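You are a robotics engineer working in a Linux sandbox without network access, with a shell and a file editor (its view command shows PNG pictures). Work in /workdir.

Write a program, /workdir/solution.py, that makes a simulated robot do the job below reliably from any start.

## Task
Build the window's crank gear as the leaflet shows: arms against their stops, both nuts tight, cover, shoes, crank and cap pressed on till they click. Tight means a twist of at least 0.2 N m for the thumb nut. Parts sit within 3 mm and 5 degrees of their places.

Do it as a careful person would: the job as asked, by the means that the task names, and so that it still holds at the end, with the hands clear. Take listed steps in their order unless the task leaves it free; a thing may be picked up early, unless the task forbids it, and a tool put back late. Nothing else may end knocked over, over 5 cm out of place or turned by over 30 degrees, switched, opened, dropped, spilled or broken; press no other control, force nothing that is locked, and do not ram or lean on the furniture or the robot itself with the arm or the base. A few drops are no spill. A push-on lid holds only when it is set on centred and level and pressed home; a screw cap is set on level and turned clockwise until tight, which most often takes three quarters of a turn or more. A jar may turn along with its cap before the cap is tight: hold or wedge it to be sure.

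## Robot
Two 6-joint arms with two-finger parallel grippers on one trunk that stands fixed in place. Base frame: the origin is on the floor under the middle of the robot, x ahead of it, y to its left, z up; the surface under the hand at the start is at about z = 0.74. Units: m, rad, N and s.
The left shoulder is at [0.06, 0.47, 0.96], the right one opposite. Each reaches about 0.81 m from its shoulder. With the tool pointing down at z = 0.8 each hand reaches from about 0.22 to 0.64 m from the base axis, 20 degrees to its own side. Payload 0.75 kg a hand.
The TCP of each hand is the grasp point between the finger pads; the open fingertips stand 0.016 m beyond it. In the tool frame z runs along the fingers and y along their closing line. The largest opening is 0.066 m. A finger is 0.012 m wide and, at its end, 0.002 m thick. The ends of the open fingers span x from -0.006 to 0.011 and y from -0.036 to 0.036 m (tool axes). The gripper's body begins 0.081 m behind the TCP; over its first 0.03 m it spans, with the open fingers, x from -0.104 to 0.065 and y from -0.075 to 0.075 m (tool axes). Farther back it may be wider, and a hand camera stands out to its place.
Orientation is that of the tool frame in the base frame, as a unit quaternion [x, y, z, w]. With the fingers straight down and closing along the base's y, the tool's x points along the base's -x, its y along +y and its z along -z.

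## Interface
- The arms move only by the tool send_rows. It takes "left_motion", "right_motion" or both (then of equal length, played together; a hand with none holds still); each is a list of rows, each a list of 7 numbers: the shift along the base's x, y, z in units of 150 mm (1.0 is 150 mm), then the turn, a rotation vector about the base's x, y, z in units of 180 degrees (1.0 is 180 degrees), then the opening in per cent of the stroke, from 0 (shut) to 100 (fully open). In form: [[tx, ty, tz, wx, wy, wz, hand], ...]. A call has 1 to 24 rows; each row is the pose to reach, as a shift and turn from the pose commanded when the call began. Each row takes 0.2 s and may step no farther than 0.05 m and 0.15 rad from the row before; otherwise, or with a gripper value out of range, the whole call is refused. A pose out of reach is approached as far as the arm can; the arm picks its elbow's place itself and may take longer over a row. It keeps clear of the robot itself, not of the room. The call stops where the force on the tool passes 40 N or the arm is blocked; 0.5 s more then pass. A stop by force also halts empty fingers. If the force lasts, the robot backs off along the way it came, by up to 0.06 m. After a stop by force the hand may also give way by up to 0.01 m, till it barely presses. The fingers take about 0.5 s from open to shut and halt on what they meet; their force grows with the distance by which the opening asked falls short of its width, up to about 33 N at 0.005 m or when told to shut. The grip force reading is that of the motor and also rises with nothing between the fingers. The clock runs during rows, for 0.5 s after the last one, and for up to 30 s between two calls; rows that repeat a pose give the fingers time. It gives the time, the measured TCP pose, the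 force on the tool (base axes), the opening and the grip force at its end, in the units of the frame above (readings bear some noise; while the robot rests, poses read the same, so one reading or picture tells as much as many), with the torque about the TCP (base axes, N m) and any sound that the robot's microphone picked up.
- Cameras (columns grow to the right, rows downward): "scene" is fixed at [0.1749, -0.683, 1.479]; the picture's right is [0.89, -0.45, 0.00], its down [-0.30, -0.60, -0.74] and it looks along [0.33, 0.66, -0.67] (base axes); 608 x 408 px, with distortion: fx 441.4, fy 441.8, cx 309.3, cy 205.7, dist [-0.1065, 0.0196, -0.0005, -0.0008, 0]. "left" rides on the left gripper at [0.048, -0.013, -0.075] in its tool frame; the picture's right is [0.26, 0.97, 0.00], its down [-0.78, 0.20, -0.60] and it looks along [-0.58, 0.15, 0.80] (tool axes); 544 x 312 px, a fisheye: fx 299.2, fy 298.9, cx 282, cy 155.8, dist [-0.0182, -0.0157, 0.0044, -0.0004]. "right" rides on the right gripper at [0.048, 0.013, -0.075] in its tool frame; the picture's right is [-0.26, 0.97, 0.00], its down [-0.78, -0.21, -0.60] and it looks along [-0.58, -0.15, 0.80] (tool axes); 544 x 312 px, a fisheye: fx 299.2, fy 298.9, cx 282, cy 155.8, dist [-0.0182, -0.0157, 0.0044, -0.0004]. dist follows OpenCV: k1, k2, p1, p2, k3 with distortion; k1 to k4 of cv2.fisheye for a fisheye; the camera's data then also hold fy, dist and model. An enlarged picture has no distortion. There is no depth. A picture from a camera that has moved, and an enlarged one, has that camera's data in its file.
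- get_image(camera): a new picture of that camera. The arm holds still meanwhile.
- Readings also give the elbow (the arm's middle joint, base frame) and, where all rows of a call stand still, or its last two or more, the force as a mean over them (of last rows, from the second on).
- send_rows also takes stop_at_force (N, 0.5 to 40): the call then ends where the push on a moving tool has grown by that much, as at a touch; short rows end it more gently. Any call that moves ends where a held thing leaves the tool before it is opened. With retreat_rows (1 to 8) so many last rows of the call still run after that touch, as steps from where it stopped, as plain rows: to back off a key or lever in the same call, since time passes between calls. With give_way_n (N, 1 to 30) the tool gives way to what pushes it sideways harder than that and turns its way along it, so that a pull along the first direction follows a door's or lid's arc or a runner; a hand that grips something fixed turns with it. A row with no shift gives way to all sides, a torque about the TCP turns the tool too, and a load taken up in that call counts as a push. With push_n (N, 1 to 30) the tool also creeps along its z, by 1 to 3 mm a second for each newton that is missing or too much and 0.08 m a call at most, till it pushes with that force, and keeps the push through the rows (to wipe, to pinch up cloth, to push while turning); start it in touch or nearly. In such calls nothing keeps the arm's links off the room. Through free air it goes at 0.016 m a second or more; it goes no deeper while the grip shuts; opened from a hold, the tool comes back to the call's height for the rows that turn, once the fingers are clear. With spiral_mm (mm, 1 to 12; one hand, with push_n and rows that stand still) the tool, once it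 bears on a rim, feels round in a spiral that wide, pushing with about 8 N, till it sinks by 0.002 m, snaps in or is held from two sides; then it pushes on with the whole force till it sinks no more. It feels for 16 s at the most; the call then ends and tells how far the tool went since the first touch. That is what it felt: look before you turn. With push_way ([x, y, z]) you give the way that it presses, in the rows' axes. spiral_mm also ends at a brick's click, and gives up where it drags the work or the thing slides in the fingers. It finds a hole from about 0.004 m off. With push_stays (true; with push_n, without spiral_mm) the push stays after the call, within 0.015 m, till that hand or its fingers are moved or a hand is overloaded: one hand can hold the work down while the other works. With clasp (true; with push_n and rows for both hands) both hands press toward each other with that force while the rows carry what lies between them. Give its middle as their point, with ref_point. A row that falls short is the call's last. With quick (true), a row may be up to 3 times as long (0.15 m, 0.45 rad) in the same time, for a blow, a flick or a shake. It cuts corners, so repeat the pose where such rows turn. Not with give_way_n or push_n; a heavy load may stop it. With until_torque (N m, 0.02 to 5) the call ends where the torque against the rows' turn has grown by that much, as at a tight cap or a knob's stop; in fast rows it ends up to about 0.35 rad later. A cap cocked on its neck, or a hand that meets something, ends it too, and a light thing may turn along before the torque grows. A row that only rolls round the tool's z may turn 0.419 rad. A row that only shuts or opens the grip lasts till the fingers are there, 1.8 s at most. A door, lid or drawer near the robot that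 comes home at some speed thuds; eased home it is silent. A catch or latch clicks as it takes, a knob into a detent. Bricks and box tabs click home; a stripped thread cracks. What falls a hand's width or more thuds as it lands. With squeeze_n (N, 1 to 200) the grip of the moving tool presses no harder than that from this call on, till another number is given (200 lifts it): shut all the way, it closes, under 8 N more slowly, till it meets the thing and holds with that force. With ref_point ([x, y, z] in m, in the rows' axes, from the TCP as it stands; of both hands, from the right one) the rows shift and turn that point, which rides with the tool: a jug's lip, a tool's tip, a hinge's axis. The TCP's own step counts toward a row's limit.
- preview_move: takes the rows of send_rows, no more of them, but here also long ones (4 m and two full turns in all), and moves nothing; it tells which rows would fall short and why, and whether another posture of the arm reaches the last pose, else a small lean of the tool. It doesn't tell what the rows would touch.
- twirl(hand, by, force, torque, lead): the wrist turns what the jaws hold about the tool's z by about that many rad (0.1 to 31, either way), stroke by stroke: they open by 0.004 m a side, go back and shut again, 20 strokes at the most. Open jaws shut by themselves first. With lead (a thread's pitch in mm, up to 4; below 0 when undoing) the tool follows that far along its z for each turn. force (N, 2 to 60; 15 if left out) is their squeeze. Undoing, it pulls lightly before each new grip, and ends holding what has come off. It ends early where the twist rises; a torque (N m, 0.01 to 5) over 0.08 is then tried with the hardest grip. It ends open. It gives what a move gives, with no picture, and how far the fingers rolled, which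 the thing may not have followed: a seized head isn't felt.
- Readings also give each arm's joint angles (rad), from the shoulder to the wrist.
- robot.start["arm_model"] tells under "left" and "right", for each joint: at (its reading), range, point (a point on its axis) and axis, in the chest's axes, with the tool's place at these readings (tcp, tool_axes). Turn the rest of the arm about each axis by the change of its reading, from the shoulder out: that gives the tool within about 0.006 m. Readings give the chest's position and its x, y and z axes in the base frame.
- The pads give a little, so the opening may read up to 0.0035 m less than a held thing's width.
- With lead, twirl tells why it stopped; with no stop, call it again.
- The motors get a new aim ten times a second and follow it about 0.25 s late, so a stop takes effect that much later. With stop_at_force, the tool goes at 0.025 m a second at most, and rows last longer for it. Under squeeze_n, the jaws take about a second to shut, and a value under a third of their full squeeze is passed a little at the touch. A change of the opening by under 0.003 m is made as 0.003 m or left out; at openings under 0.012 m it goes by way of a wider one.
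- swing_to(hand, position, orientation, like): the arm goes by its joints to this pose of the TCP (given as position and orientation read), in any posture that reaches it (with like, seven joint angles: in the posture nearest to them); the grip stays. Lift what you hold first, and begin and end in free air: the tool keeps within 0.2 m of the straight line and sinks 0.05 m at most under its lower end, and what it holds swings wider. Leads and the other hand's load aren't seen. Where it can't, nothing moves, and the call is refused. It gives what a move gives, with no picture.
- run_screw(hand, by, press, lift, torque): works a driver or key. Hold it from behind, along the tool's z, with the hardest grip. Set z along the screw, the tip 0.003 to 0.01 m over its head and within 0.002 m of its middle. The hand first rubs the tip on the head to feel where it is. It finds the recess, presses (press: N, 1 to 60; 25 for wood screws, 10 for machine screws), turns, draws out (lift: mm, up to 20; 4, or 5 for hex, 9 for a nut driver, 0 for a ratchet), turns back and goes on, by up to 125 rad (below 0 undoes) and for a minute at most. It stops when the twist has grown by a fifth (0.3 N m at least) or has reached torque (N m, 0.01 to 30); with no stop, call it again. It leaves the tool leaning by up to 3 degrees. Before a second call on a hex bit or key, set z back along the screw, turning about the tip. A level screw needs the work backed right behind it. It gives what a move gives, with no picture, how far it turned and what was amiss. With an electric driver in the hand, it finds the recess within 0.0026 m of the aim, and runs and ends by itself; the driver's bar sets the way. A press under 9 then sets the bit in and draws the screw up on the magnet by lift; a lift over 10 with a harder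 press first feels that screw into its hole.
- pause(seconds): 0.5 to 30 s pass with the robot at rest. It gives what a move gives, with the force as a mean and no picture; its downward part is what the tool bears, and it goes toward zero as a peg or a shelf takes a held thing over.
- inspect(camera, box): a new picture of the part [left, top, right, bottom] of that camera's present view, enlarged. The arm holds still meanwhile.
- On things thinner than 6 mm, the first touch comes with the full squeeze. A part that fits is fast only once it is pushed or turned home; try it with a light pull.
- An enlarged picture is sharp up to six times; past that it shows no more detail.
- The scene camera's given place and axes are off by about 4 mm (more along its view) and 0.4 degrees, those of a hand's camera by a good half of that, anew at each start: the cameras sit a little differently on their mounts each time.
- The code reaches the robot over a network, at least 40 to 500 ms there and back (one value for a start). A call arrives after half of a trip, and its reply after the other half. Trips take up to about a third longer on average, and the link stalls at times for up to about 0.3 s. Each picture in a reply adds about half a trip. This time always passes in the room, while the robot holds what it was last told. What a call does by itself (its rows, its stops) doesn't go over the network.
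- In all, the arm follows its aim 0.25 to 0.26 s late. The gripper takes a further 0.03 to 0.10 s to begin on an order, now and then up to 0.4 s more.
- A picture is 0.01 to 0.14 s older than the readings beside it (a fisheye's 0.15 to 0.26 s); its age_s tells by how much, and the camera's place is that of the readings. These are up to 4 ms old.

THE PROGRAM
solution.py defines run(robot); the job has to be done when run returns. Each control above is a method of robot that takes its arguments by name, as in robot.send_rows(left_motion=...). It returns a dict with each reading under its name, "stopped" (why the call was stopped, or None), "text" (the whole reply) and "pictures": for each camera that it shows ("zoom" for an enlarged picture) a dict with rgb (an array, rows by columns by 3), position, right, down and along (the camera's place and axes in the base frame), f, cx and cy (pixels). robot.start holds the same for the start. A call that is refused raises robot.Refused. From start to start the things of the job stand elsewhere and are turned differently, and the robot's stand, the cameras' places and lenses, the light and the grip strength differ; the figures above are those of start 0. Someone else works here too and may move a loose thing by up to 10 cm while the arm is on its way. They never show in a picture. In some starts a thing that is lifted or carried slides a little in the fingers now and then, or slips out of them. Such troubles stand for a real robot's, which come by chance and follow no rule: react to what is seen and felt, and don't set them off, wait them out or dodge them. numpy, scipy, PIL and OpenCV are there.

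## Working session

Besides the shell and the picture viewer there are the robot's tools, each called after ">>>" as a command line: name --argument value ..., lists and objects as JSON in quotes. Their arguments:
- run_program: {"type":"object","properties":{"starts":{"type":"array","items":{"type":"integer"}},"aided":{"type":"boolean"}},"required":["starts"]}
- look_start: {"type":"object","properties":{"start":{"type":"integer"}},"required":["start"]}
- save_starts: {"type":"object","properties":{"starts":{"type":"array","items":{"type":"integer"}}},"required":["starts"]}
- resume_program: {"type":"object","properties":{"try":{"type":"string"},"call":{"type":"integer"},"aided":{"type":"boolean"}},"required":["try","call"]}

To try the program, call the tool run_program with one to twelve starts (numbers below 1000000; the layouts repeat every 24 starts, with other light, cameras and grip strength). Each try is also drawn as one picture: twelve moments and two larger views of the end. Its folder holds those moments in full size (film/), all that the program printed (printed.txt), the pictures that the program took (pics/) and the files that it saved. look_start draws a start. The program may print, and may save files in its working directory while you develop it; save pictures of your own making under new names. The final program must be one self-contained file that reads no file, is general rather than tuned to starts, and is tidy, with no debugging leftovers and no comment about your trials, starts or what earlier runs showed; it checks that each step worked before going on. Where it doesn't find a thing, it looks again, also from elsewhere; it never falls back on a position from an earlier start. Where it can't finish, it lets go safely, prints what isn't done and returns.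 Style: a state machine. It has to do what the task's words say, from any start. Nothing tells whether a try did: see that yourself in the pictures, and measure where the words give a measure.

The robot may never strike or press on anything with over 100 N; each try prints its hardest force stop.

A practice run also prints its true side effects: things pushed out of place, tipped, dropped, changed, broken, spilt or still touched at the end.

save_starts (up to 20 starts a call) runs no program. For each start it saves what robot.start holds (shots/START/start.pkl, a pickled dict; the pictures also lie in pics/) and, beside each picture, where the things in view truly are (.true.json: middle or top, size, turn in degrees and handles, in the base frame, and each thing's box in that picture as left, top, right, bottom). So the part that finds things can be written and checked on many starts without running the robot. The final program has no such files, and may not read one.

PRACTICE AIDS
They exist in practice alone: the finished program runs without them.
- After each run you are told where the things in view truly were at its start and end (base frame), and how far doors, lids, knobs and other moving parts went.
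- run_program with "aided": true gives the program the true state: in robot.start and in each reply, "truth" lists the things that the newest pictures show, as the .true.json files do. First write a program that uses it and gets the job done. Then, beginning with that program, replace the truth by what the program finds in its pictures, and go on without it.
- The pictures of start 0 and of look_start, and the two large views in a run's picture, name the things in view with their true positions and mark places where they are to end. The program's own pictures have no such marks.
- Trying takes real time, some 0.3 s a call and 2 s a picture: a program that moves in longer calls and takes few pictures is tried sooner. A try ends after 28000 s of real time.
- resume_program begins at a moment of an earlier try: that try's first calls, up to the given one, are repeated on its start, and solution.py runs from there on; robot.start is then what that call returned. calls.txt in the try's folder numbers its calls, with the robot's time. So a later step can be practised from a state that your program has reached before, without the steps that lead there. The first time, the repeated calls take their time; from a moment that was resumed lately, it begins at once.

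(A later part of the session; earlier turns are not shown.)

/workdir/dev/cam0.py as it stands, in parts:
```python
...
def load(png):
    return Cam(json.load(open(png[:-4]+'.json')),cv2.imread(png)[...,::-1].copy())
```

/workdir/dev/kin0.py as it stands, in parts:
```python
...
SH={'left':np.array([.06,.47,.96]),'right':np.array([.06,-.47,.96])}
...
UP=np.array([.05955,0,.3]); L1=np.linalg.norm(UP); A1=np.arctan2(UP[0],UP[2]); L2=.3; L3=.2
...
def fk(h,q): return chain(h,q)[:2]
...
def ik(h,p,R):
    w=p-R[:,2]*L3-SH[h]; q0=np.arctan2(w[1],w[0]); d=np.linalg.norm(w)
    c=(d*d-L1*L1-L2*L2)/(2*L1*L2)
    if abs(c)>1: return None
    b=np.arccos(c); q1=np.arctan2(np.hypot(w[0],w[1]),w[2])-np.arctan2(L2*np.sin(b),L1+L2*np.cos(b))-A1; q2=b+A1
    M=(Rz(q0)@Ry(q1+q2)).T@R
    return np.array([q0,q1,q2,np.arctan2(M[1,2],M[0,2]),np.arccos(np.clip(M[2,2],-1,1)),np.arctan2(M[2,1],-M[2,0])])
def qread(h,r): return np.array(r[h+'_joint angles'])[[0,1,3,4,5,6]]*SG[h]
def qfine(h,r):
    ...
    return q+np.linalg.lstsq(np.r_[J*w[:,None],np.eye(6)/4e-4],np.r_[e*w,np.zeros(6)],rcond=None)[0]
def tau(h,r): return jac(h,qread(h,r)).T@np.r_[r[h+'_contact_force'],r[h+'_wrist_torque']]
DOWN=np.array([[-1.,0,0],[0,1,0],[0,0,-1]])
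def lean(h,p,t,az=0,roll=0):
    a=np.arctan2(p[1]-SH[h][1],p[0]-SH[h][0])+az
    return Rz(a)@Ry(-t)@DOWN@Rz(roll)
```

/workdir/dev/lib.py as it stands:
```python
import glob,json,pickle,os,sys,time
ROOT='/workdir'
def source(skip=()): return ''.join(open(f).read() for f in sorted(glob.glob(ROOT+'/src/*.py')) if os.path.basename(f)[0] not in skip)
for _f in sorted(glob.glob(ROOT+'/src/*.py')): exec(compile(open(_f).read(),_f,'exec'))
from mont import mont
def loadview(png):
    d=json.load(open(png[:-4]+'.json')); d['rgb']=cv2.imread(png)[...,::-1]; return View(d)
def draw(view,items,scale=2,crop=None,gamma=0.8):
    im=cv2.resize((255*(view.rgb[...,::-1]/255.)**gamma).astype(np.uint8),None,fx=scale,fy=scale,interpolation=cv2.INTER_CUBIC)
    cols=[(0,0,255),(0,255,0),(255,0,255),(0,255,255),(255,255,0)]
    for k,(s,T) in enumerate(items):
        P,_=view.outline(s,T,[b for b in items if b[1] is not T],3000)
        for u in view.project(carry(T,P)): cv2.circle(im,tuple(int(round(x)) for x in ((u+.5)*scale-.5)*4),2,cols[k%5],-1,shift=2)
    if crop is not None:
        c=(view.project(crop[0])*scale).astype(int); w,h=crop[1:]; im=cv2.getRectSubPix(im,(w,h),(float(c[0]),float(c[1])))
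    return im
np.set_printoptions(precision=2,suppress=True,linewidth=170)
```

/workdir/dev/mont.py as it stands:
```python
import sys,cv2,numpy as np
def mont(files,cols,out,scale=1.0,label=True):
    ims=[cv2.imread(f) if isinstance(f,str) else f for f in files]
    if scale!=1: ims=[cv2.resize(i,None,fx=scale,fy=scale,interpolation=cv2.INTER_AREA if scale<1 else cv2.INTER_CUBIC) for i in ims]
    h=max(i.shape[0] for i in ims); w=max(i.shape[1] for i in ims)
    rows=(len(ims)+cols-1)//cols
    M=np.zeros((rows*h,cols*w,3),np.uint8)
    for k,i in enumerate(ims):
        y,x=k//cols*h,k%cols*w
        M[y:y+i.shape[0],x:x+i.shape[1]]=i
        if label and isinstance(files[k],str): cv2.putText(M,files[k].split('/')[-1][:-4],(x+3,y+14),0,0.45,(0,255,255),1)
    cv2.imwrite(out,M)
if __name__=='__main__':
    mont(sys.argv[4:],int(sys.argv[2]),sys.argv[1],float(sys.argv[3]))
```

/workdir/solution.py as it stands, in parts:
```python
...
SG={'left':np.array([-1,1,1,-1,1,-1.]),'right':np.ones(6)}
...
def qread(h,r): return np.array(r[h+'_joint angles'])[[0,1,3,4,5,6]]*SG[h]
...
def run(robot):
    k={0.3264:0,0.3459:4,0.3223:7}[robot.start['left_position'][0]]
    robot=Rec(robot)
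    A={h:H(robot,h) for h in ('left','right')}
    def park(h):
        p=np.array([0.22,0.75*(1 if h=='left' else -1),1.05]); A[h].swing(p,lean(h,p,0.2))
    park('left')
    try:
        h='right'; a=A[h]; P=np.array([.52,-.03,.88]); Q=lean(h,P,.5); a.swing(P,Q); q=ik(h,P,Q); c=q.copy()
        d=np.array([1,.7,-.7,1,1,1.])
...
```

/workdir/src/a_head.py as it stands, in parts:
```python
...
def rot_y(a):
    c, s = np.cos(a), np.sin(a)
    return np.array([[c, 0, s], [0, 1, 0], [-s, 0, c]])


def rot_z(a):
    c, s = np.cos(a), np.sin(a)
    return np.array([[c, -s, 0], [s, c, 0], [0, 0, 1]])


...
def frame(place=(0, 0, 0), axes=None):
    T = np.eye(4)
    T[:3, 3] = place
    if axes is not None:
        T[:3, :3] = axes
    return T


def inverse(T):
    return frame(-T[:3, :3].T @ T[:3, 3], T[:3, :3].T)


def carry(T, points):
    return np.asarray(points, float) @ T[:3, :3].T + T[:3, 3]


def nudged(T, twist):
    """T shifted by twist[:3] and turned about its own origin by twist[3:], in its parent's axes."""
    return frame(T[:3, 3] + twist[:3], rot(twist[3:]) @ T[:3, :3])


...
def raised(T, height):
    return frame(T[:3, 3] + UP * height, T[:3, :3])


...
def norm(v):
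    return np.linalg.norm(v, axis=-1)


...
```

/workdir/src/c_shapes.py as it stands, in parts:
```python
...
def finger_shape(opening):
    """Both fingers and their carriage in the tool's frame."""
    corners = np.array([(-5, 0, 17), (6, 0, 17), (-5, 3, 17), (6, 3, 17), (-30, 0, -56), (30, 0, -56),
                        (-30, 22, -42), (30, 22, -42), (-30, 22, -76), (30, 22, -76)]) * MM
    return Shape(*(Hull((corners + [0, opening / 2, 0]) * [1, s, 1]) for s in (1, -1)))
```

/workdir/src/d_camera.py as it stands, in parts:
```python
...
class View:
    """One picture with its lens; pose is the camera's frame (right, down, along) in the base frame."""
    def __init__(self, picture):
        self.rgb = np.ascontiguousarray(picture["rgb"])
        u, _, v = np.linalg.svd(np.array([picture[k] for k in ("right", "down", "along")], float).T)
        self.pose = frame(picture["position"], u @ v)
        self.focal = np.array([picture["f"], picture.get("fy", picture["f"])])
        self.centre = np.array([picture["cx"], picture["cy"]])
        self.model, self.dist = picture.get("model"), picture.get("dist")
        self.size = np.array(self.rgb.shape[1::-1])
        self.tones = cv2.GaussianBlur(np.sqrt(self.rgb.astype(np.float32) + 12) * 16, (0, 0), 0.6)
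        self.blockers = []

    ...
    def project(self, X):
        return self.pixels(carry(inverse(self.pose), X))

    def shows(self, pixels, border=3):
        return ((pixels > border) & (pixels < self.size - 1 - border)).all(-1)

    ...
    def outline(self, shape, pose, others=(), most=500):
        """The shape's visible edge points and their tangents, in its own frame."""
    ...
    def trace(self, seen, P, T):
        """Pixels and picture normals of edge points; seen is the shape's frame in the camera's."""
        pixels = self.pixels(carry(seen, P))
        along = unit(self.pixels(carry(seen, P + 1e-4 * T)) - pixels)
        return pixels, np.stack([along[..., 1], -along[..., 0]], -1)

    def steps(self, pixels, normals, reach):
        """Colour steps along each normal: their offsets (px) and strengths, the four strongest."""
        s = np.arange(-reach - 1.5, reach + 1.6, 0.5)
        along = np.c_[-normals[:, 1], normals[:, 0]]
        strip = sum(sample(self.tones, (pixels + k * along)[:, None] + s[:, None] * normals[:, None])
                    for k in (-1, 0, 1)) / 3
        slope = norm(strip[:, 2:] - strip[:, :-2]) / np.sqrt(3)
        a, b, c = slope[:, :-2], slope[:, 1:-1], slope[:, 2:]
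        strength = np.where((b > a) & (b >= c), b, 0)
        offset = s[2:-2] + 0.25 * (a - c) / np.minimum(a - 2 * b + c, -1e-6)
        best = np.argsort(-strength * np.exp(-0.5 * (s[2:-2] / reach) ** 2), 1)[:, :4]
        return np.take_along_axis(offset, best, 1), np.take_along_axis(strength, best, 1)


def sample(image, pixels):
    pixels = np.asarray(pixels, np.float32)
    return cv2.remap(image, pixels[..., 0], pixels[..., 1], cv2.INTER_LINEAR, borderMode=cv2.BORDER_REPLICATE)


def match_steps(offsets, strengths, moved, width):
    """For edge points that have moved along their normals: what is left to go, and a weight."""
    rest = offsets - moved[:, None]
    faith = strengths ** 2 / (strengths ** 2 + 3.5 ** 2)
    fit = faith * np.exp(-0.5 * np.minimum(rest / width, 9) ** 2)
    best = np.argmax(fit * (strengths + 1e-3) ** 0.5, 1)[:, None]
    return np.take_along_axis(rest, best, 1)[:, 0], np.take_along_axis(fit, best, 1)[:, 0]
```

View /tmp/m.png

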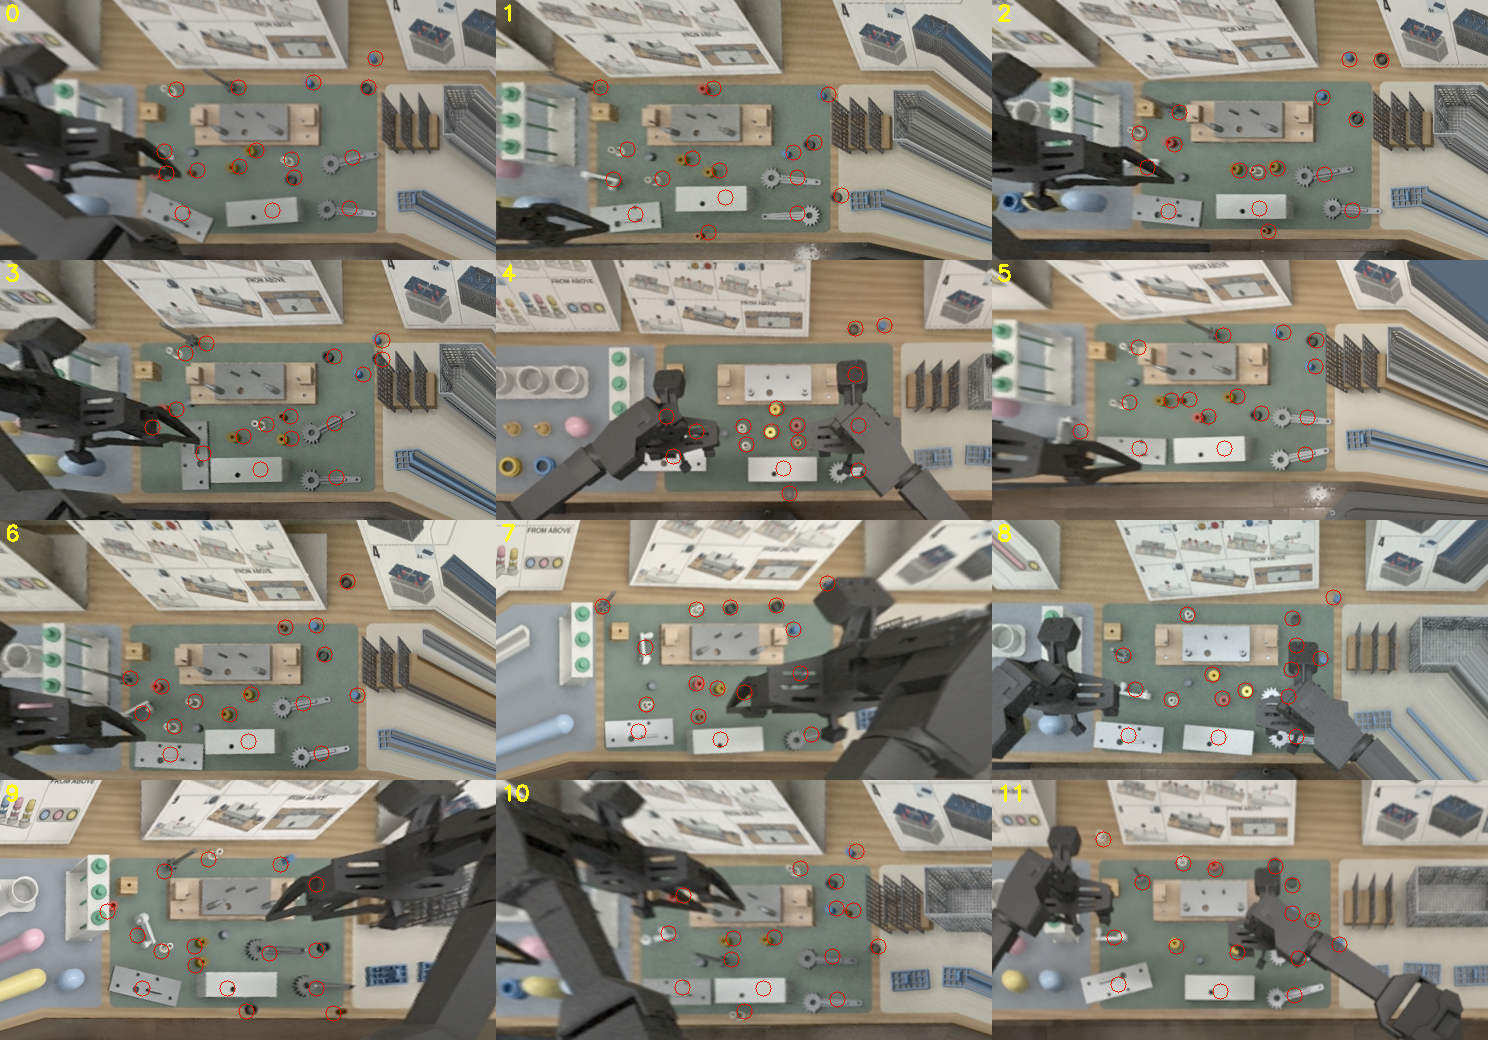

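```bash
cd /workdir/dev && cat > /tmp/a.py <<'E'
import sys; sys.path.insert(0,'/workdir/dev')
from lib import *
import kin0
O=pickle.load(open('/workdir/dev/handcal.pkl','rb'))
M={(0,'left'):[-0.18,1.95,-0.98,-0.55,-3.91,-2.71],(0,'right'):[-0.86,1.63,2.67,-1.81,3.19,1.2],(4,'right'):[1.28,1.23,-3.48,-0.32,-1.52,-2.7],(7,'left'):[2.94,-0.09,4.14,-0.03,4.8,3.41],(7,'right'):[-0.93,-0.25,-1.57,-1.3,0.4,2.05]}
ims=[]
for (s,h),m in list(M.items())[1:4]:
    L=pickle.load(open(f'{ROOT}/runs/007_start{s}/log.pkl','rb')); os_=[o for o in O if o['s']==s and o['h']==h]
    V=[View(L[o['i']][2]['pictures'][h]) for o in os_]; v=V[0]; med=np.mean([x.rgb for x in V],0)
    m=np.array(m)*1e-3; v.pose=os_[0]['mount']@frame(m[:3],rot(m[3:]))
    im=cv2.resize((255*(med[...,::-1]/200).clip(0,1)**.6).astype(np.uint8),None,fx=2.6,fy=2.6,interpolation=cv2.INTER_CUBIC)
    for sg in (1,-1):
        for p in [(-6,33,16),(6,33,16),(0,33,0),(-10,33,0),(10,33,0),(-15,33,-20),(15,33,-20)]:
            u=(v.project(np.array(p)*[1,sg,1]*1e-3)+.5)*2.6-.5; cv2.circle(im,tuple(int(x) for x in u),2,(0,0,255),-1)
    ims.append(im[250:750])
mont(ims,1,'/tmp/m.png')
E
python /tmp/a.py
```

```text
(no output)
```

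View /tmp/m.png

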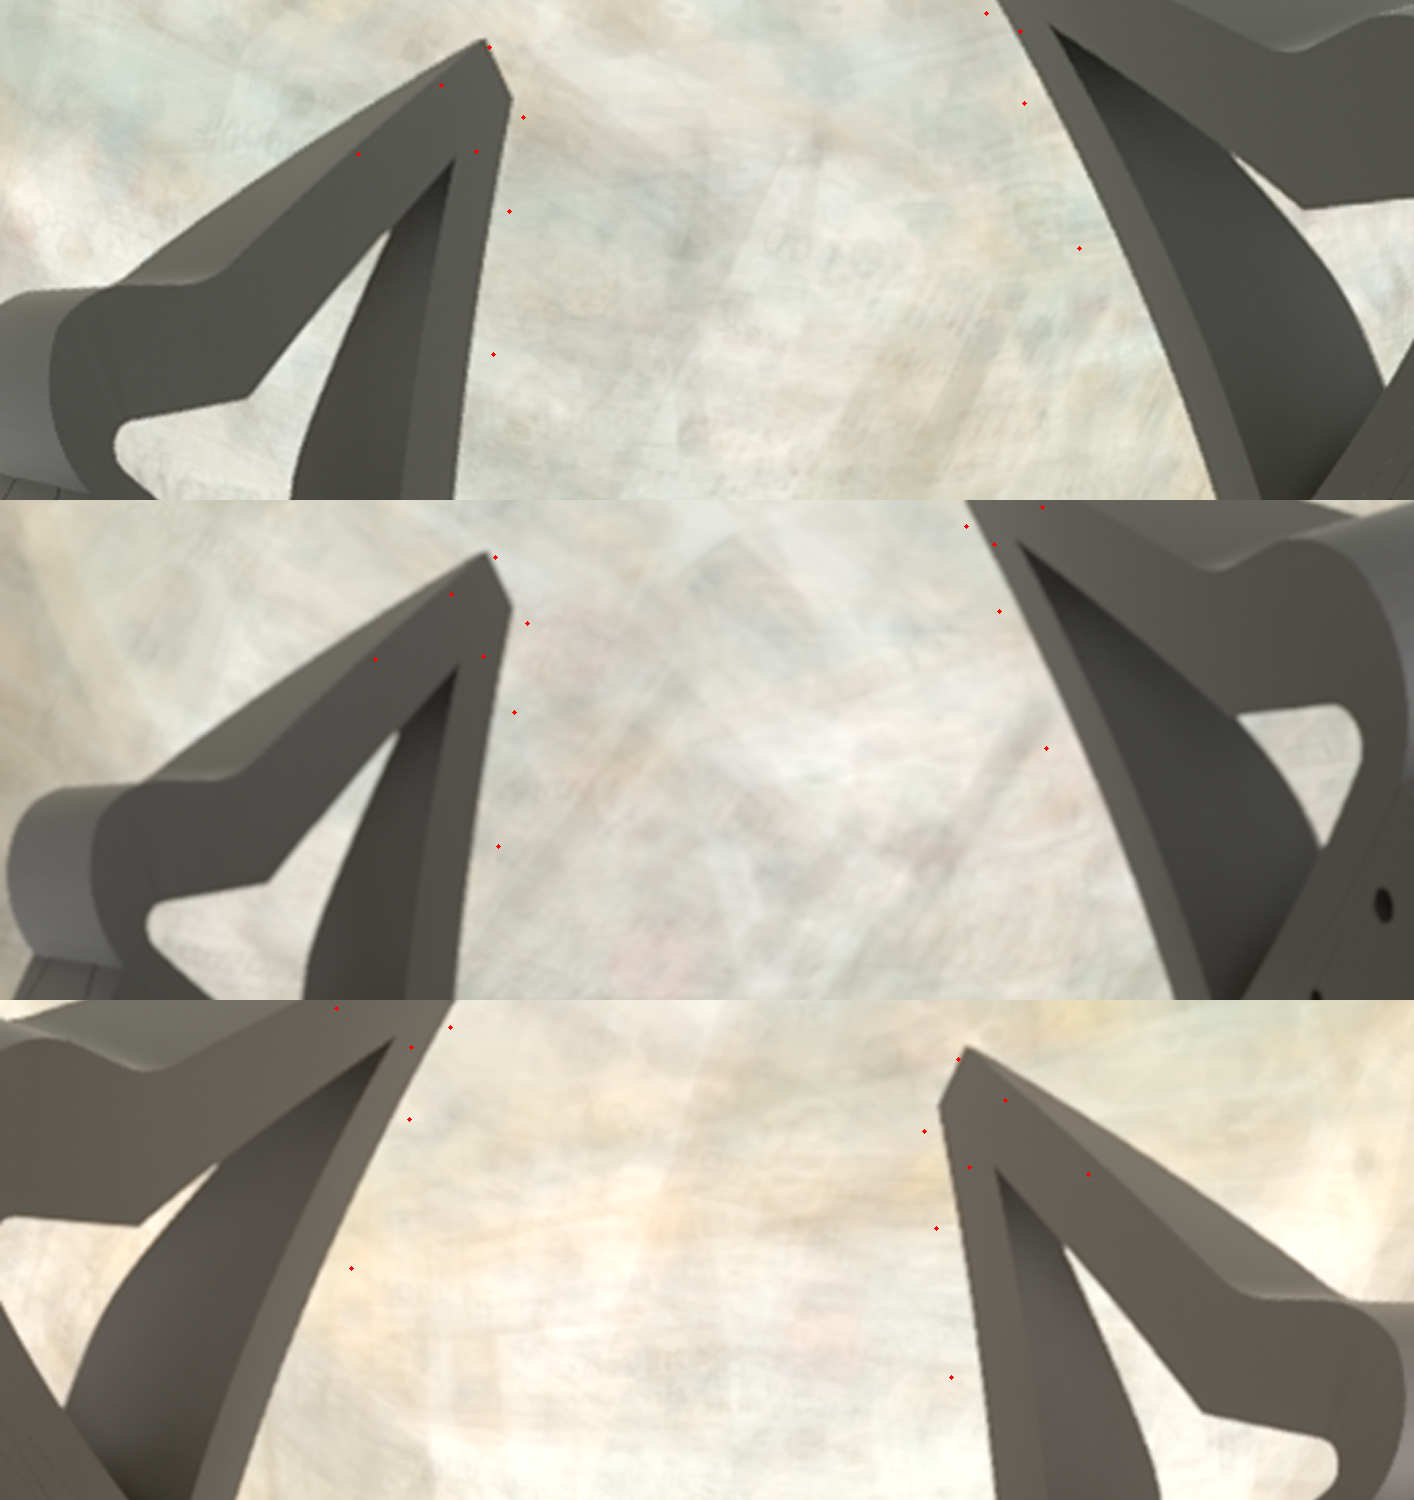

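```bash
cd /workdir && python - <<'E'
s=open('src/d_camera.py').read()
s=s.replace("""        self.tones = cv2.GaussianBlur(np.sqrt(self.rgb.astype(np.float32) + 12) * 16, (0, 0), 0.6)
""","""        self.tones = cv2.GaussianBlur(self.rgb.astype(np.float32), (0, 0), 0.6)
        self.gain = 8 / np.sqrt(cv2.GaussianBlur(self.tones.mean(2), (0, 0), 4) + 12)
""")
s=s.replace("""        slope = norm(strip[:, 2:] - strip[:, :-2]) / np.sqrt(3)
""","""        slope = norm(strip[:, 2:] - strip[:, :-2]) * sample(self.gain, pixels[:, None]) / np.sqrt(3)
""")
s=s.replace("""    def shows(self""","""    def scale_at(self, point):
        \"\"\"Pixels per metre at a point.\"\"\"
        return self.focal[0] / norm(point - self.pose[:3, 3])

    def shows(self""")
open('src/d_camera.py','w').write(s)
E
cat > src/e_fit.py <<'E'


class Fit:
    """Where a shape was seen: pose, twist from the guess, its covariance, and the share of edges found."""

    def __init__(self, pose, twist, doubt, score, count):
        self.pose, self.twist, self.doubt, self.score, self.count = pose, twist, doubt, score, count


def spreads(*sigmas):
    return np.diag(np.square(sigmas))


def refine(views, shape, guess, doubt, others=(), pivot=None, widths=(4, 2.5, 1.6, 1.1, 1), twist=None):
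    """Moves the shape, by a twist about the pivot with this covariance, until its edges lie on the pictures'."""
    pivot = frame(carry(guess, shape.middle) if pivot is None else pivot)
    firmness, twist = np.linalg.inv(doubt), np.zeros(6) if twist is None else twist
    for width in widths:
        moved = nudged(pivot, twist)
        pose, found = moved @ inverse(pivot) @ guess, []
        for view in views:
            P, T = view.outline(shape, pose, others)
            if len(P) > 8:
                X = carry(pose, P)
                pixels, normals = view.trace(inverse(view.pose) @ pose, P, T)
                G = (((view.project(X + 1e-5 * np.eye(3)[:, None]) - pixels) * normals).sum(-1) / 1e-5).T
                found.append((np.c_[G, np.cross(X - moved[:3, 3], G)], *view.steps(pixels, normals, 2.5 * width)))
        if not found:
            return Fit(guess, np.zeros(6), doubt, 0, 0)
        A, offsets, strengths = (np.vstack(f) for f in zip(*found))
        step, trust = np.zeros(6), min(1, 80 * len(found) / len(A)) / (0.6 * width) ** 2
        for _ in range(4):
            rest, weight = match_steps(offsets, strengths, A @ step, width)
            H = A.T @ (A * weight[:, None]) * trust + firmness
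            step += np.linalg.solve(H, A.T @ (rest * weight) * trust - firmness @ (twist + step))
        twist = twist + step
    return Fit(nudged(pivot, twist) @ inverse(pivot) @ guess, twist, np.linalg.inv(H), weight.mean(), len(A))


def grain_of(image, blur):
    """Which way the edges of a picture run: doubled angles as vectors, at most 1 long."""
    soft = cv2.GaussianBlur(image, (0, 0), blur)
    gx, gy = cv2.Sobel(soft, -1, 1, 0) / 8, cv2.Sobel(soft, -1, 0, 1) / 8
    a, b, c = (gx * gx).mean(2), (gx * gy).mean(2), (gy * gy).mean(2)
    faint = (cv2.GaussianBlur(soft.mean(2), (0, 0), 4) + 12) * 0.08 / blur ** 1.5
    return np.dstack([a - c, 2 * b]) / (a + c + faint)[..., None]


def doubled(normals):
    return np.stack([normals[..., 0] ** 2 - normals[..., 1] ** 2, 2 * normals[..., 0] * normals[..., 1]], -1)


def slide(view, shape, pose, ways, reach, others=()):
    """The shifts along two ways, up to reach, at which the shape's edges lie best on the picture's."""
    P, T = view.outline(shape, pose, others, 160)
    if len(P) < 12:
        return []
    cell = max(reach / 22, 1.3 / view.scale_at(carry(pose, P.mean(0))))
    grain = grain_of(view.tones, max(1, 0.55 * cell * view.scale_at(carry(pose, P.mean(0)))))
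    ticks = np.arange(-int(reach / cell), int(reach / cell) + 1) * cell
    shifts = np.stack(np.meshgrid(ticks, ticks), -1).reshape(-1, 2) @ np.array(ways)
    _, normals = view.trace(inverse(view.pose) @ pose, P, T)
    pixels = view.project(carry(pose, P) + shifts[:, None])
    score = ((sample(grain, pixels) * doubled(normals)).sum(-1) * view.shows(pixels)).mean(1)
    return [(score[i], shifts[i]) for i in peaks(score.reshape(len(ticks), -1), 5)[:3]]


def peaks(score, size):
    """Flat indices of the local maxima, best first."""
    score = score.astype(np.float32)
    tops = np.flatnonzero(score >= cv2.dilate(score, np.ones((size, size))))
    return tops[np.argsort(-score.ravel()[tops])]
E
cat > src/f_arm.py <<'E'


# ---------------------------------------------------------------- the arms

UPPER_ARM, FOREARM, HAND = np.array([0.05955, 0, 0.3]), 0.3, 0.2
LOWEST = np.array([-2.9, -1.7, 0.36, -2.9, 0.2, -2.95])
HIGHEST = np.array([2.9, 1.16, 2.75, 2.9, 2.12, 2.95])
DOWN = np.diag([-1.0, 1, -1])
STROKE, FINGERTIP = 0.066, 0.016
SAG = np.array([0, -24, -9, 0, -4, 0]) * 1e-3           # rad by which a joint rests off its aim at full reach
SLACK = np.array([5, 15, 7.5, 3, 3, 3]) * 1e-3          # rad by which a moving joint trails its aim


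def chain(q):
    """The tool's frame as seen from the shoulder, with the joints' axes and a point on each."""
    upper = rot_z(q[0]) @ rot_y(q[1])
    fore = upper @ rot_y(q[2])
    rolled = fore @ rot_z(q[3])
    tool = rolled @ rot_y(q[4]) @ rot_z(q[5])
    elbow = upper @ UPPER_ARM
    wrist = elbow + FOREARM * fore[:, 2]
    axes = np.array([UP, upper[:, 1], upper[:, 1], fore[:, 2], rolled[:, 1], tool[:, 2]])
    return frame(wrist + HAND * tool[:, 2], tool), axes, np.array([0 * UP, 0 * UP, elbow, wrist, wrist, wrist])


def jacobian(q, point=None):
    tool, axes, points = chain(q)
    return np.r_[np.cross(axes, (tool[:3, 3] if point is None else point) - points).T, axes.T]


def unchain(T):
    """The joint angles for tool frames seen from the shoulder; the arm is stretched where they are too far."""
    x, y, z = np.moveaxis(T[..., :3, 3] - HAND * T[..., :3, 2], -1, 0)
    upper, crook = norm(UPPER_ARM), np.arctan2(UPPER_ARM[0], UPPER_ARM[2])
    bend = np.arccos(np.clip((x * x + y * y + z * z - upper ** 2 - FOREARM ** 2) / (2 * upper * FOREARM), -1, 1))
    waist = np.arctan2(y, x)
    pitch = np.arctan2(np.hypot(x, y), z) - np.arctan2(FOREARM * np.sin(bend), upper + FOREARM * np.cos(bend)) + bend
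    M = Rotation.from_euler("ZY", np.stack([waist, pitch], -1).reshape(-1, 2)).as_matrix()
    M = np.swapaxes(M, 1, 2).reshape(T[..., :3, :3].shape) @ T[..., :3, :3]
    return np.stack([waist, pitch - bend - crook, bend + crook, np.arctan2(M[..., 1, 2], M[..., 0, 2]),
                     np.arccos(np.clip(M[..., 2, 2], -1, 1)), np.arctan2(M[..., 2, 1], -M[..., 2, 0])], -1)


def weight_on(q):
    """The arm's own weight on each joint, as a share of that at full reach."""
    tool, axes, points = chain(q)
    arms = [(1.0, 0.6 * points[2], 2), (0.75, (points[2] + points[3]) / 2, 3), (0.85, points[3] + 0.07 * tool[:3, 2], 5)]
    torque = sum(mass * (np.cross(place - points, -UP) * axes).sum(1) * (np.arange(6) < n) for mass, place, n in arms)
    return torque / [1, 1.04, 0.4, 0.06, 0.06, 1]


def usable(q):
    return ((q >= LOWEST) & (q <= HIGHEST)).all(-1)


def attitude(heading, lean):
    """Tool axes that close level and across the heading, with the fingers leaning along it."""
    return rot_z(heading) @ rot_y(-lean) @ DOWN


class Arm:
    """One arm with its readings, its aim, and what the pictures have shown of its errors."""

    # joint offsets, bending under the arm's weight, the shoulder's place and the camera's place on the hand
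    ERRORS = np.r_[0.012, 0.015, 0.015, 0.035, 0.03, 0.035, 0.008, 0.008, 0.008,
                   [0.006] * 3, [0.007] * 3, [0.003] * 3, [0.004] * 3]

    def __init__(self, robot, side):
        self.robot, self.side, self.outward = robot, side, 1 if side == "left" else -1
        self.signs = np.array([-1, 1, 1, -1, 1, -1]) if side == "left" else np.ones(6)
        start = robot.start
        self.shoulder = frame(np.round(np.add(start["chest position"], start["arm_model"][side]["point"][1]), 3))
        self.errors, self.doubt = np.zeros(len(self.ERRORS)), spreads(*self.ERRORS)
        self.trail = np.array([-SLACK, SLACK])
        self.aim, self.opening = None, STROKE
        self.read(start)
        self.mount = inverse(self.shoulder @ chain(self.q)[0]) @ View(start["pictures"][side]).pose

    def read(self, reply):
        """Takes the joint angles from a reply, made finer by the tool's place."""
        def own(name):
            return np.array(reply[f"{self.side}_{name}"], float)

        q = np.delete(own("joint angles"), 2) * self.signs
        rest = own("position") - (self.shoulder @ chain(q)[0])[:3, 3]
        J = jacobian(q)[:3]
        self.q = q + J.T @ np.linalg.solve(J @ J.T + 0.04 * np.eye(3), rest * 1.0)
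        self.width, self.force, self.torque = own("gripper_width"), own("contact_force"), own("wrist_torque")
        self.reply = reply

    def bends(self, q, errors):
        bends = errors[:6].copy()
        bends[[1, 2, 4]] += errors[6:9] * weight_on(q)[[1, 2, 4]]
        return bends

    def tool(self, q=None, errors=None):
        """Where the tool truly is at these joint readings."""
        q, errors = self.q if q is None else q, self.errors if errors is None else errors
        return nudged(self.shoulder, errors[9:15]) @ chain(q + self.bends(q, errors))[0]

    def eye(self, errors=None):
        """The hand camera's frame in the tool's."""
        return nudged(self.mount, (self.errors if errors is None else errors)[15:])

    def joints(self, tool):
        """The joint readings at which the tool truly has this pose (or these poses)."""
        q = unchain(inverse(nudged(self.shoulder, self.errors[9:15])) @ tool)
        return q - (self.bends(q - self.errors[:6], self.errors) if q.ndim == 1 else self.errors[:6])

    def learn(self, J, prior, fit):
        """Takes in a fitted twist that follows from the errors by J and had the prior covariance."""
        gain = self.doubt @ J.T @ np.linalg.inv(prior)
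        self.errors = self.errors + gain @ fit.twist
        self.doubt = self.doubt + gain @ (fit.doubt - prior) @ gain.T

    def picture(self, box=None):
        if box is None:
            view = View(self.robot.get_image(camera=self.side)["pictures"][self.side])
        else:
            view = View(self.robot.inspect(camera=self.side, box=box)["pictures"]["zoom"])
        self.q = view.q = unchain(inverse(self.shoulder) @ view.pose @ inverse(self.mount))
        view.pose = self.tool() @ self.eye()
        view.blockers = [(finger_shape(self.width), inverse(self.eye()))]
        return view

    def swing(self, q):
        """Goes by the joints, through free air."""
        aim = q + SAG * weight_on(q)
        tool = self.shoulder @ chain(aim)[0]
        self.read(self.robot.swing_to(hand=self.side, position=tool[:3, 3].tolist(),
                                      orientation=Rotation.from_matrix(tool[:3, :3]).as_quat().tolist(),
                                      like=np.insert(aim * self.signs, 2, 0).tolist()))
        self.aim = aim

    def send(self, aims, opening=None, **options):
        """Plays joint aims as rows. False where a stop ended them early."""
        self.opening = self.opening if opening is None else float(np.clip(opening, 0, STROKE))
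        for first in range(0, len(aims), 24):
            before, batch = chain(self.aim)[0], aims[first:first + 24]
            rows = [[*(gap(chain(aim)[0], before) / np.repeat([0.15, np.pi], 3)).tolist(), 100 * self.opening / STROKE]
                    for aim in batch]
            self.read(self.robot.send_rows(**{f"{self.side}_motion": rows}, **options))
            if self.reply["stopped"]:
                self.aim = self.q.copy()
                return False
            self.aim = np.array(batch[-1])
        return True

    def follow(self, path, opening=None, pace=1.0, free=True):
        """Goes through joint readings, with each joint's aim led by its sag and by as much as it trails."""
        lead, last, aims = self.aim - self.q - SAG * weight_on(self.q), self.q, [self.aim]
        low, high = np.minimum(self.trail[0], lead), np.maximum(self.trail[1], lead)
        if not free:
            lead, low, high = np.clip(lead, *self.trail), *self.trail
        for q in path:
            step = q - last
            lead = np.clip(lead + 12 * np.sign(step) * np.maximum(np.abs(step) - 0.0004, 0), low, high)
            aims.append(q + SAG * weight_on(q) + lead)
            last = q
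        before = self.q
        done = self.send(paced(aims, pace), opening)
        if done and free:
            went = (np.abs(step) > 0.003) & (np.abs(self.q - before) > 0.002)
            seen, way = self.aim - self.q - SAG * weight_on(self.q), (step > 0).astype(int)
            change = np.clip(seen - self.trail[way, np.arange(6)], -0.012, 0.012)
            self.trail[way, np.arange(6)] += 0.35 * went * change
        return done

    def grip(self, opening):
        return self.send([self.aim] * 2, opening)


def paced(aims, pace):
    """Rows along the joint aims that start and end gently and keep within the longest step."""
    corners = np.array(aims)
    dense = np.vstack([np.linspace(a, b, 2 + int(np.abs(b - a).max() / 0.1))[:-1] for a, b in zip(corners, corners[1:])]
                      + [corners[-1]])
    tools = [chain(q)[0] for q in dense]
    steps = np.array([gap(b, a) for a, b in zip(tools, tools[1:])])
    cost = np.max([norm(steps[:, :3]) / 0.044, norm(steps[:, 3:]) / 0.13, np.abs(np.diff(dense, axis=0)).max(1) / 0.2], 0)
    along = np.r_[0, np.cumsum(cost / pace + 1e-9)]
    speeds = np.ones(int(along[-1] + 0.9) + 2)
    speeds[0], speeds[-2:] = 0.5, speeds[-2:] * [0.6, 0.2]
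    speeds = np.r_[speeds[:1], np.ones(int(np.ceil(max(0, along[-1] - speeds.sum())))), speeds[1:]]
    marks = np.r_[np.cumsum(speeds) / speeds.sum(), 1] * along[-1]
    return np.stack([np.interp(marks, along, dense[:, j]) for j in range(6)], 1)
E
python - <<'E'
s=open('/workdir/src/f_arm.py').read()
s=s.replace("self.q = q + J.T @ np.linalg.solve(J @ J.T + 0.04 * np.eye(3), rest * 1.0)","self.q = q + J.T @ np.linalg.solve(J @ J.T + 0.01 * np.eye(3), rest)")
open('/workdir/src/f_arm.py','w').write(s)
E
python - <<'E'
import json; print(json.load(open('/workdir/runs/007_start0/pics/000_right.json')))
E
cd dev && python - <<'E'
from lib import *
import kin0
q=np.array([.7,.85,.75,.1,1.,.2]); print(chain(q)[0][:3,3]+kin0.SH['right']-kin0.fk('right',q)[0],unchain(chain(q)[0])-q,weight_on(q))
P=np.array([.52,-.03,.88]); q=kin0.ik('right',P,kin0.lean('right',P,.5)); print(q,weight_on(q))
E
```

```text
{'position': [0.2948, -0.0701, 1.0741], 'right': [0.2489, 0.9683, -0.0217], 'down': [0.784, -0.1882, 0.5917], 'along': [0.5689, -0.1643, -0.8059], 'f': 299.2, 'cx': 282.0, 'cy': 155.8, 'fy': 298.9, 'dist': [-0.0182, -0.0157, 0.0044, -0.0004], 'model': 'fisheye', 'age_s': 0.179}
[ 0. -0. -0.] [-0.  0. -0.  0.  0. -0.] [ 0.    0.94  1.   -0.08  0.51  0.  ]
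[ 0.76  0.77  1.07  0.    0.8  -0.  ] [ 0.    0.9   0.96 -0.    0.48  0.  ]
```

```bash
cd /workdir && df -h . | tail -1 && du -sh runs && cat > dev/rec.py <<'E'


import pickle
LOG = []
def strip(r):
    r = dict(r)
    if r.get('pictures'): r['pictures'] = {k: {a: b for a, b in p.items() if a != 'rgb'} for k, p in r['pictures'].items()}
    return r
class Rec:
    def __init__(s, robot): s.robot = robot; s.start = robot.start; s.Refused = robot.Refused; s.n = 0; LOG.append(('start', {}, strip(robot.start), 0))
    def __getattr__(s, n):
        f = getattr(s.robot, n)
        def g(**kw):
            r = f(**kw); s.n += 1; LOG.append((n, kw, strip(r), s.n)); return r
        return g
def note(tag, **kw): LOG.append(('note', kw, tag, None))
def save(): pickle.dump(LOG, open('log.pkl', 'wb'))
E
cat > dev/mk.py <<'E'
import sys,glob
src=''.join(open(f).read() for f in sorted(glob.glob('/workdir/src/*.py')))
for f in sys.argv[1:]: src+=open(f).read()
open('/workdir/solution.py','w').write(src); compile(src,'solution.py','exec'); print(len(src.splitlines()),'lines')
E
cat >> dev/lib.py <<'E'
def loadlog(run):
    d=run if run.startswith('/') else glob.glob(f'{ROOT}/runs/{run}')[0]; return d,pickle.load(open(d+'/log.pkl','rb'))
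def logview(d,e):
    n,kw,r,i=e; k=list(r['pictures'])[0] if n!='start' else kw.get('cam','scene'); p=dict(r['pictures'][k]); p['rgb']=cv2.imread(f'{d}/pics/{i:03d}_{k}.png')[...,::-1]; return View(p)
E
cat > /tmp/run.py <<'E'
def run(robot):
    JIGS=[(.53885,-.03953),(.535,.07),(.54,-.044),(.535,-.027),(.53908,-.08915),(.585,.067),(.486,.004),(.53899,.06123),(.535,.055),(.547,.055),(.528,-.033),(.543,.063)]
    KEY=KEYS
    k=int(np.argmin(norm(np.array(KEY)-robot.start['left_position']))); J=np.r_[JIGS[k],TABLE]; print(k)
    robot=Rec(robot); rng=np.random.default_rng(k)
    try:
        A={h:Arm(robot,h) for h in('left','right')}
        park=lambda a:np.array([a.outward*1.4,-.3,1.95,0,1.3,0])
        for a in A.values(): a.swing(park(a))
        whole=View(robot.start['pictures']['scene'])
        g=np.stack(np.meshgrid(np.arange(.22,.78,.02),np.arange(-.46,.48,.02),[TABLE]),-1).reshape(-1,3)
        px=whole.project(g); px=px[whole.shows(px)]
        size=whole.size/np.clip(1/(.55*MM*whole.scale_at(np.array([.5,0,TABLE]))),2,6)
        robot.get_image(camera='scene')
        for cell in np.unique(((px-px.min(0))/(size*.9)).astype(int),axis=0):
            lo=np.clip(px.min(0)+(cell*.9-.05)*size,0,whole.size-size); robot.inspect(camera='scene',box=[int(x) for x in (*lo,*(lo+size))])
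        for h,a in A.items():
            def go(p,t,az=0,roll=0,up=0):
                hd=np.arctan2(*(p-a.shoulder[:3,3])[1::-1])+az
                for dt in np.arange(0,.6,.05):
                    T=frame(p,attitude(hd,t+dt)@rot_z(roll)); q=a.joints(T)
                    if usable(q) and q[2]>.5: break
                else: return
                a.follow([a.joints(raised(T,.015)) if usable(a.joints(raised(T,.015))) else q]); note('move',aim=a.aim,q=a.q,goal=None)
                a.follow([q]); note('move',aim=a.aim,q=a.q,goal=q); return True
            a.follow([a.joints(frame([.36,a.outward*.2,.98],attitude(-a.outward*.6,.1)))])
            for (dx,dy,z,t,az,roll,w) in [(-.07,.03,.17,.3,0,0,.066),(-.03,.06,.10,.5,.3,0,.045),(-.03,0,.12,.5,-.4,.8,.025),(0,.05,.13,.3,0,2.7,.01),(-.03,.03,.10,.6,0,0,0)]:
                if go(J+[dx,a.outward*dy,z],t,az,roll): a.grip(w); a.picture()
            a.grip(.066)
            for x,y in((.28,.2),(.35,.02),(.45,.22),(.62,.2)):
                if go(np.array([x,J[1]+a.outward*y,.9]),0.1,rng.uniform(-.5,.5)): a.picture()
            a.follow([a.joints(frame([.36,a.outward*.25,1.0],attitude(-a.outward*.6,.1))),park(a)])
    finally: save()
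E
python - <<'E'
import pickle
K=[pickle.load(open(f'/workdir/shots/{s}/start.pkl','rb'))['left_position'] for s in range(12)]; print(K)
s=open('/tmp/run.py').read().replace('KEY=KEYS','KEY='+str(K)); open('/tmp/run.py','w').write(s)
E
python dev/mk.py dev/rec.py /tmp/run.py
```

```text
/dev/vda        252G  1.7G   80G   3% /
276M	runs
[[0.3264, 0.1364, 1.0315], [0.3197, 0.2707, 1.0797], [0.313, 0.1662, 1.0569], [0.3162, 0.1583, 1.026], [0.3459, 0.0671, 0.9699], [0.4155, 0.3985, 1.0951], [0.3824, 0.2502, 1.0002], [0.3223, 0.2676, 1.0756], [0.3542, 0.2229, 1.0268], [0.3758, 0.2993, 1.0682], [0.3254, 0.1384, 0.9975], [0.3909, 0.2769, 1.0277]]
687 lines
```

```bash
cd /workdir && cat > dev/mock.py <<'E'
import pickle,numpy as np,kin0
from scipy.spatial.transform import Rotation as Rot
class Refused(Exception): pass
class Mock:
    Refused=Refused
    def __init__(s,k):
        s.start=pickle.load(open(f'/workdir/shots/{k}/start.pkl','rb')); s.P={h:kin0.fk(h,kin0.qread(h,s.start)) for h in('left','right')}; s.w={h:.066 for h in s.P}; s.t=0; s.M={}
        for h,(p,R) in s.P.items():
            c=s.start['pictures'][h]; s.M[h]=(R.T@(c['position']-p),R.T@np.array([c['right'],c['down'],c['along']]).T)
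    def reply(s):
        r=dict(stopped=None,text='',clock=s.t,pictures={})
        for h,(p,R) in s.P.items():
            q=kin0.ik(h,p,R); assert q is not None,'reach'; q=q+[0,.024,.009,0,.004,0]; p,R=kin0.fk(h,q)
            r.update({h+'_position':list(p),h+'_orientation':list(Rot.from_matrix(R).as_quat()),h+'_joint angles':list(np.insert(q*kin0.SG[h],2,0)),h+'_gripper_width':s.w[h],h+'_contact_force':[0,0,0],h+'_wrist_torque':[0,0,0],h+'_finger_force':0})
        return r
    def swing_to(s,hand,position,orientation,like): s.P[hand]=(np.array(position),Rot.from_quat(orientation).as_matrix()); s.t+=3; return s.reply()
    def send_rows(s,**kw):
        for h in s.P:
            if h+'_motion' not in kw: continue
            rows=np.array(kw[h+'_motion']); assert 1<=len(rows)<=24; p,R=s.P[h]; lp,lR=p,R
            for r in rows:
                a,B=p+r[:3]*.15,Rot.from_rotvec(r[3:6]*np.pi).as_matrix()@R
                assert np.linalg.norm(a-lp)<.05 and Rot.from_matrix(B@lR.T).magnitude()<.15 and 0<=r[6]<=100,(a-lp,Rot.from_matrix(B@lR.T).magnitude()); lp,lR=a,B
                assert kin0.ik(h,a,B) is not None
            s.P[h]=(lp,lR); s.w[h]=r[6]*.00066; s.t+=.2*len(rows)+.5
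        return s.reply()
    def get_image(s,camera,key=None):
        c=dict(s.start['pictures'][camera])
        if camera in s.P:
            p,R=kin0.fk(camera,kin0.qread(camera,s.reply())); C=R@s.M[camera][1]; c.update(position=p+R@s.M[camera][0],right=C[:,0],down=C[:,1],along=C[:,2])
        s.t+=.3; return dict(pictures={key or camera:c})
    def inspect(s,camera,box): return s.get_image(camera,'zoom')
E
cd /tmp && python - <<'E'
import sys; sys.path.insert(0,'/workdir/dev')
from mock import Mock
exec(open('/workdir/solution.py').read())
for k in (0,5,10):
    LOG.clear(); m=Mock(k); run(m); print(m.t,len(LOG),sum(e[0] in('inspect','get_image') for e in LOG))
E
```

```text
0
123.09999999999997 126 32
5
122.09999999999994 120 27
10
123.09999999999997 124 30
```

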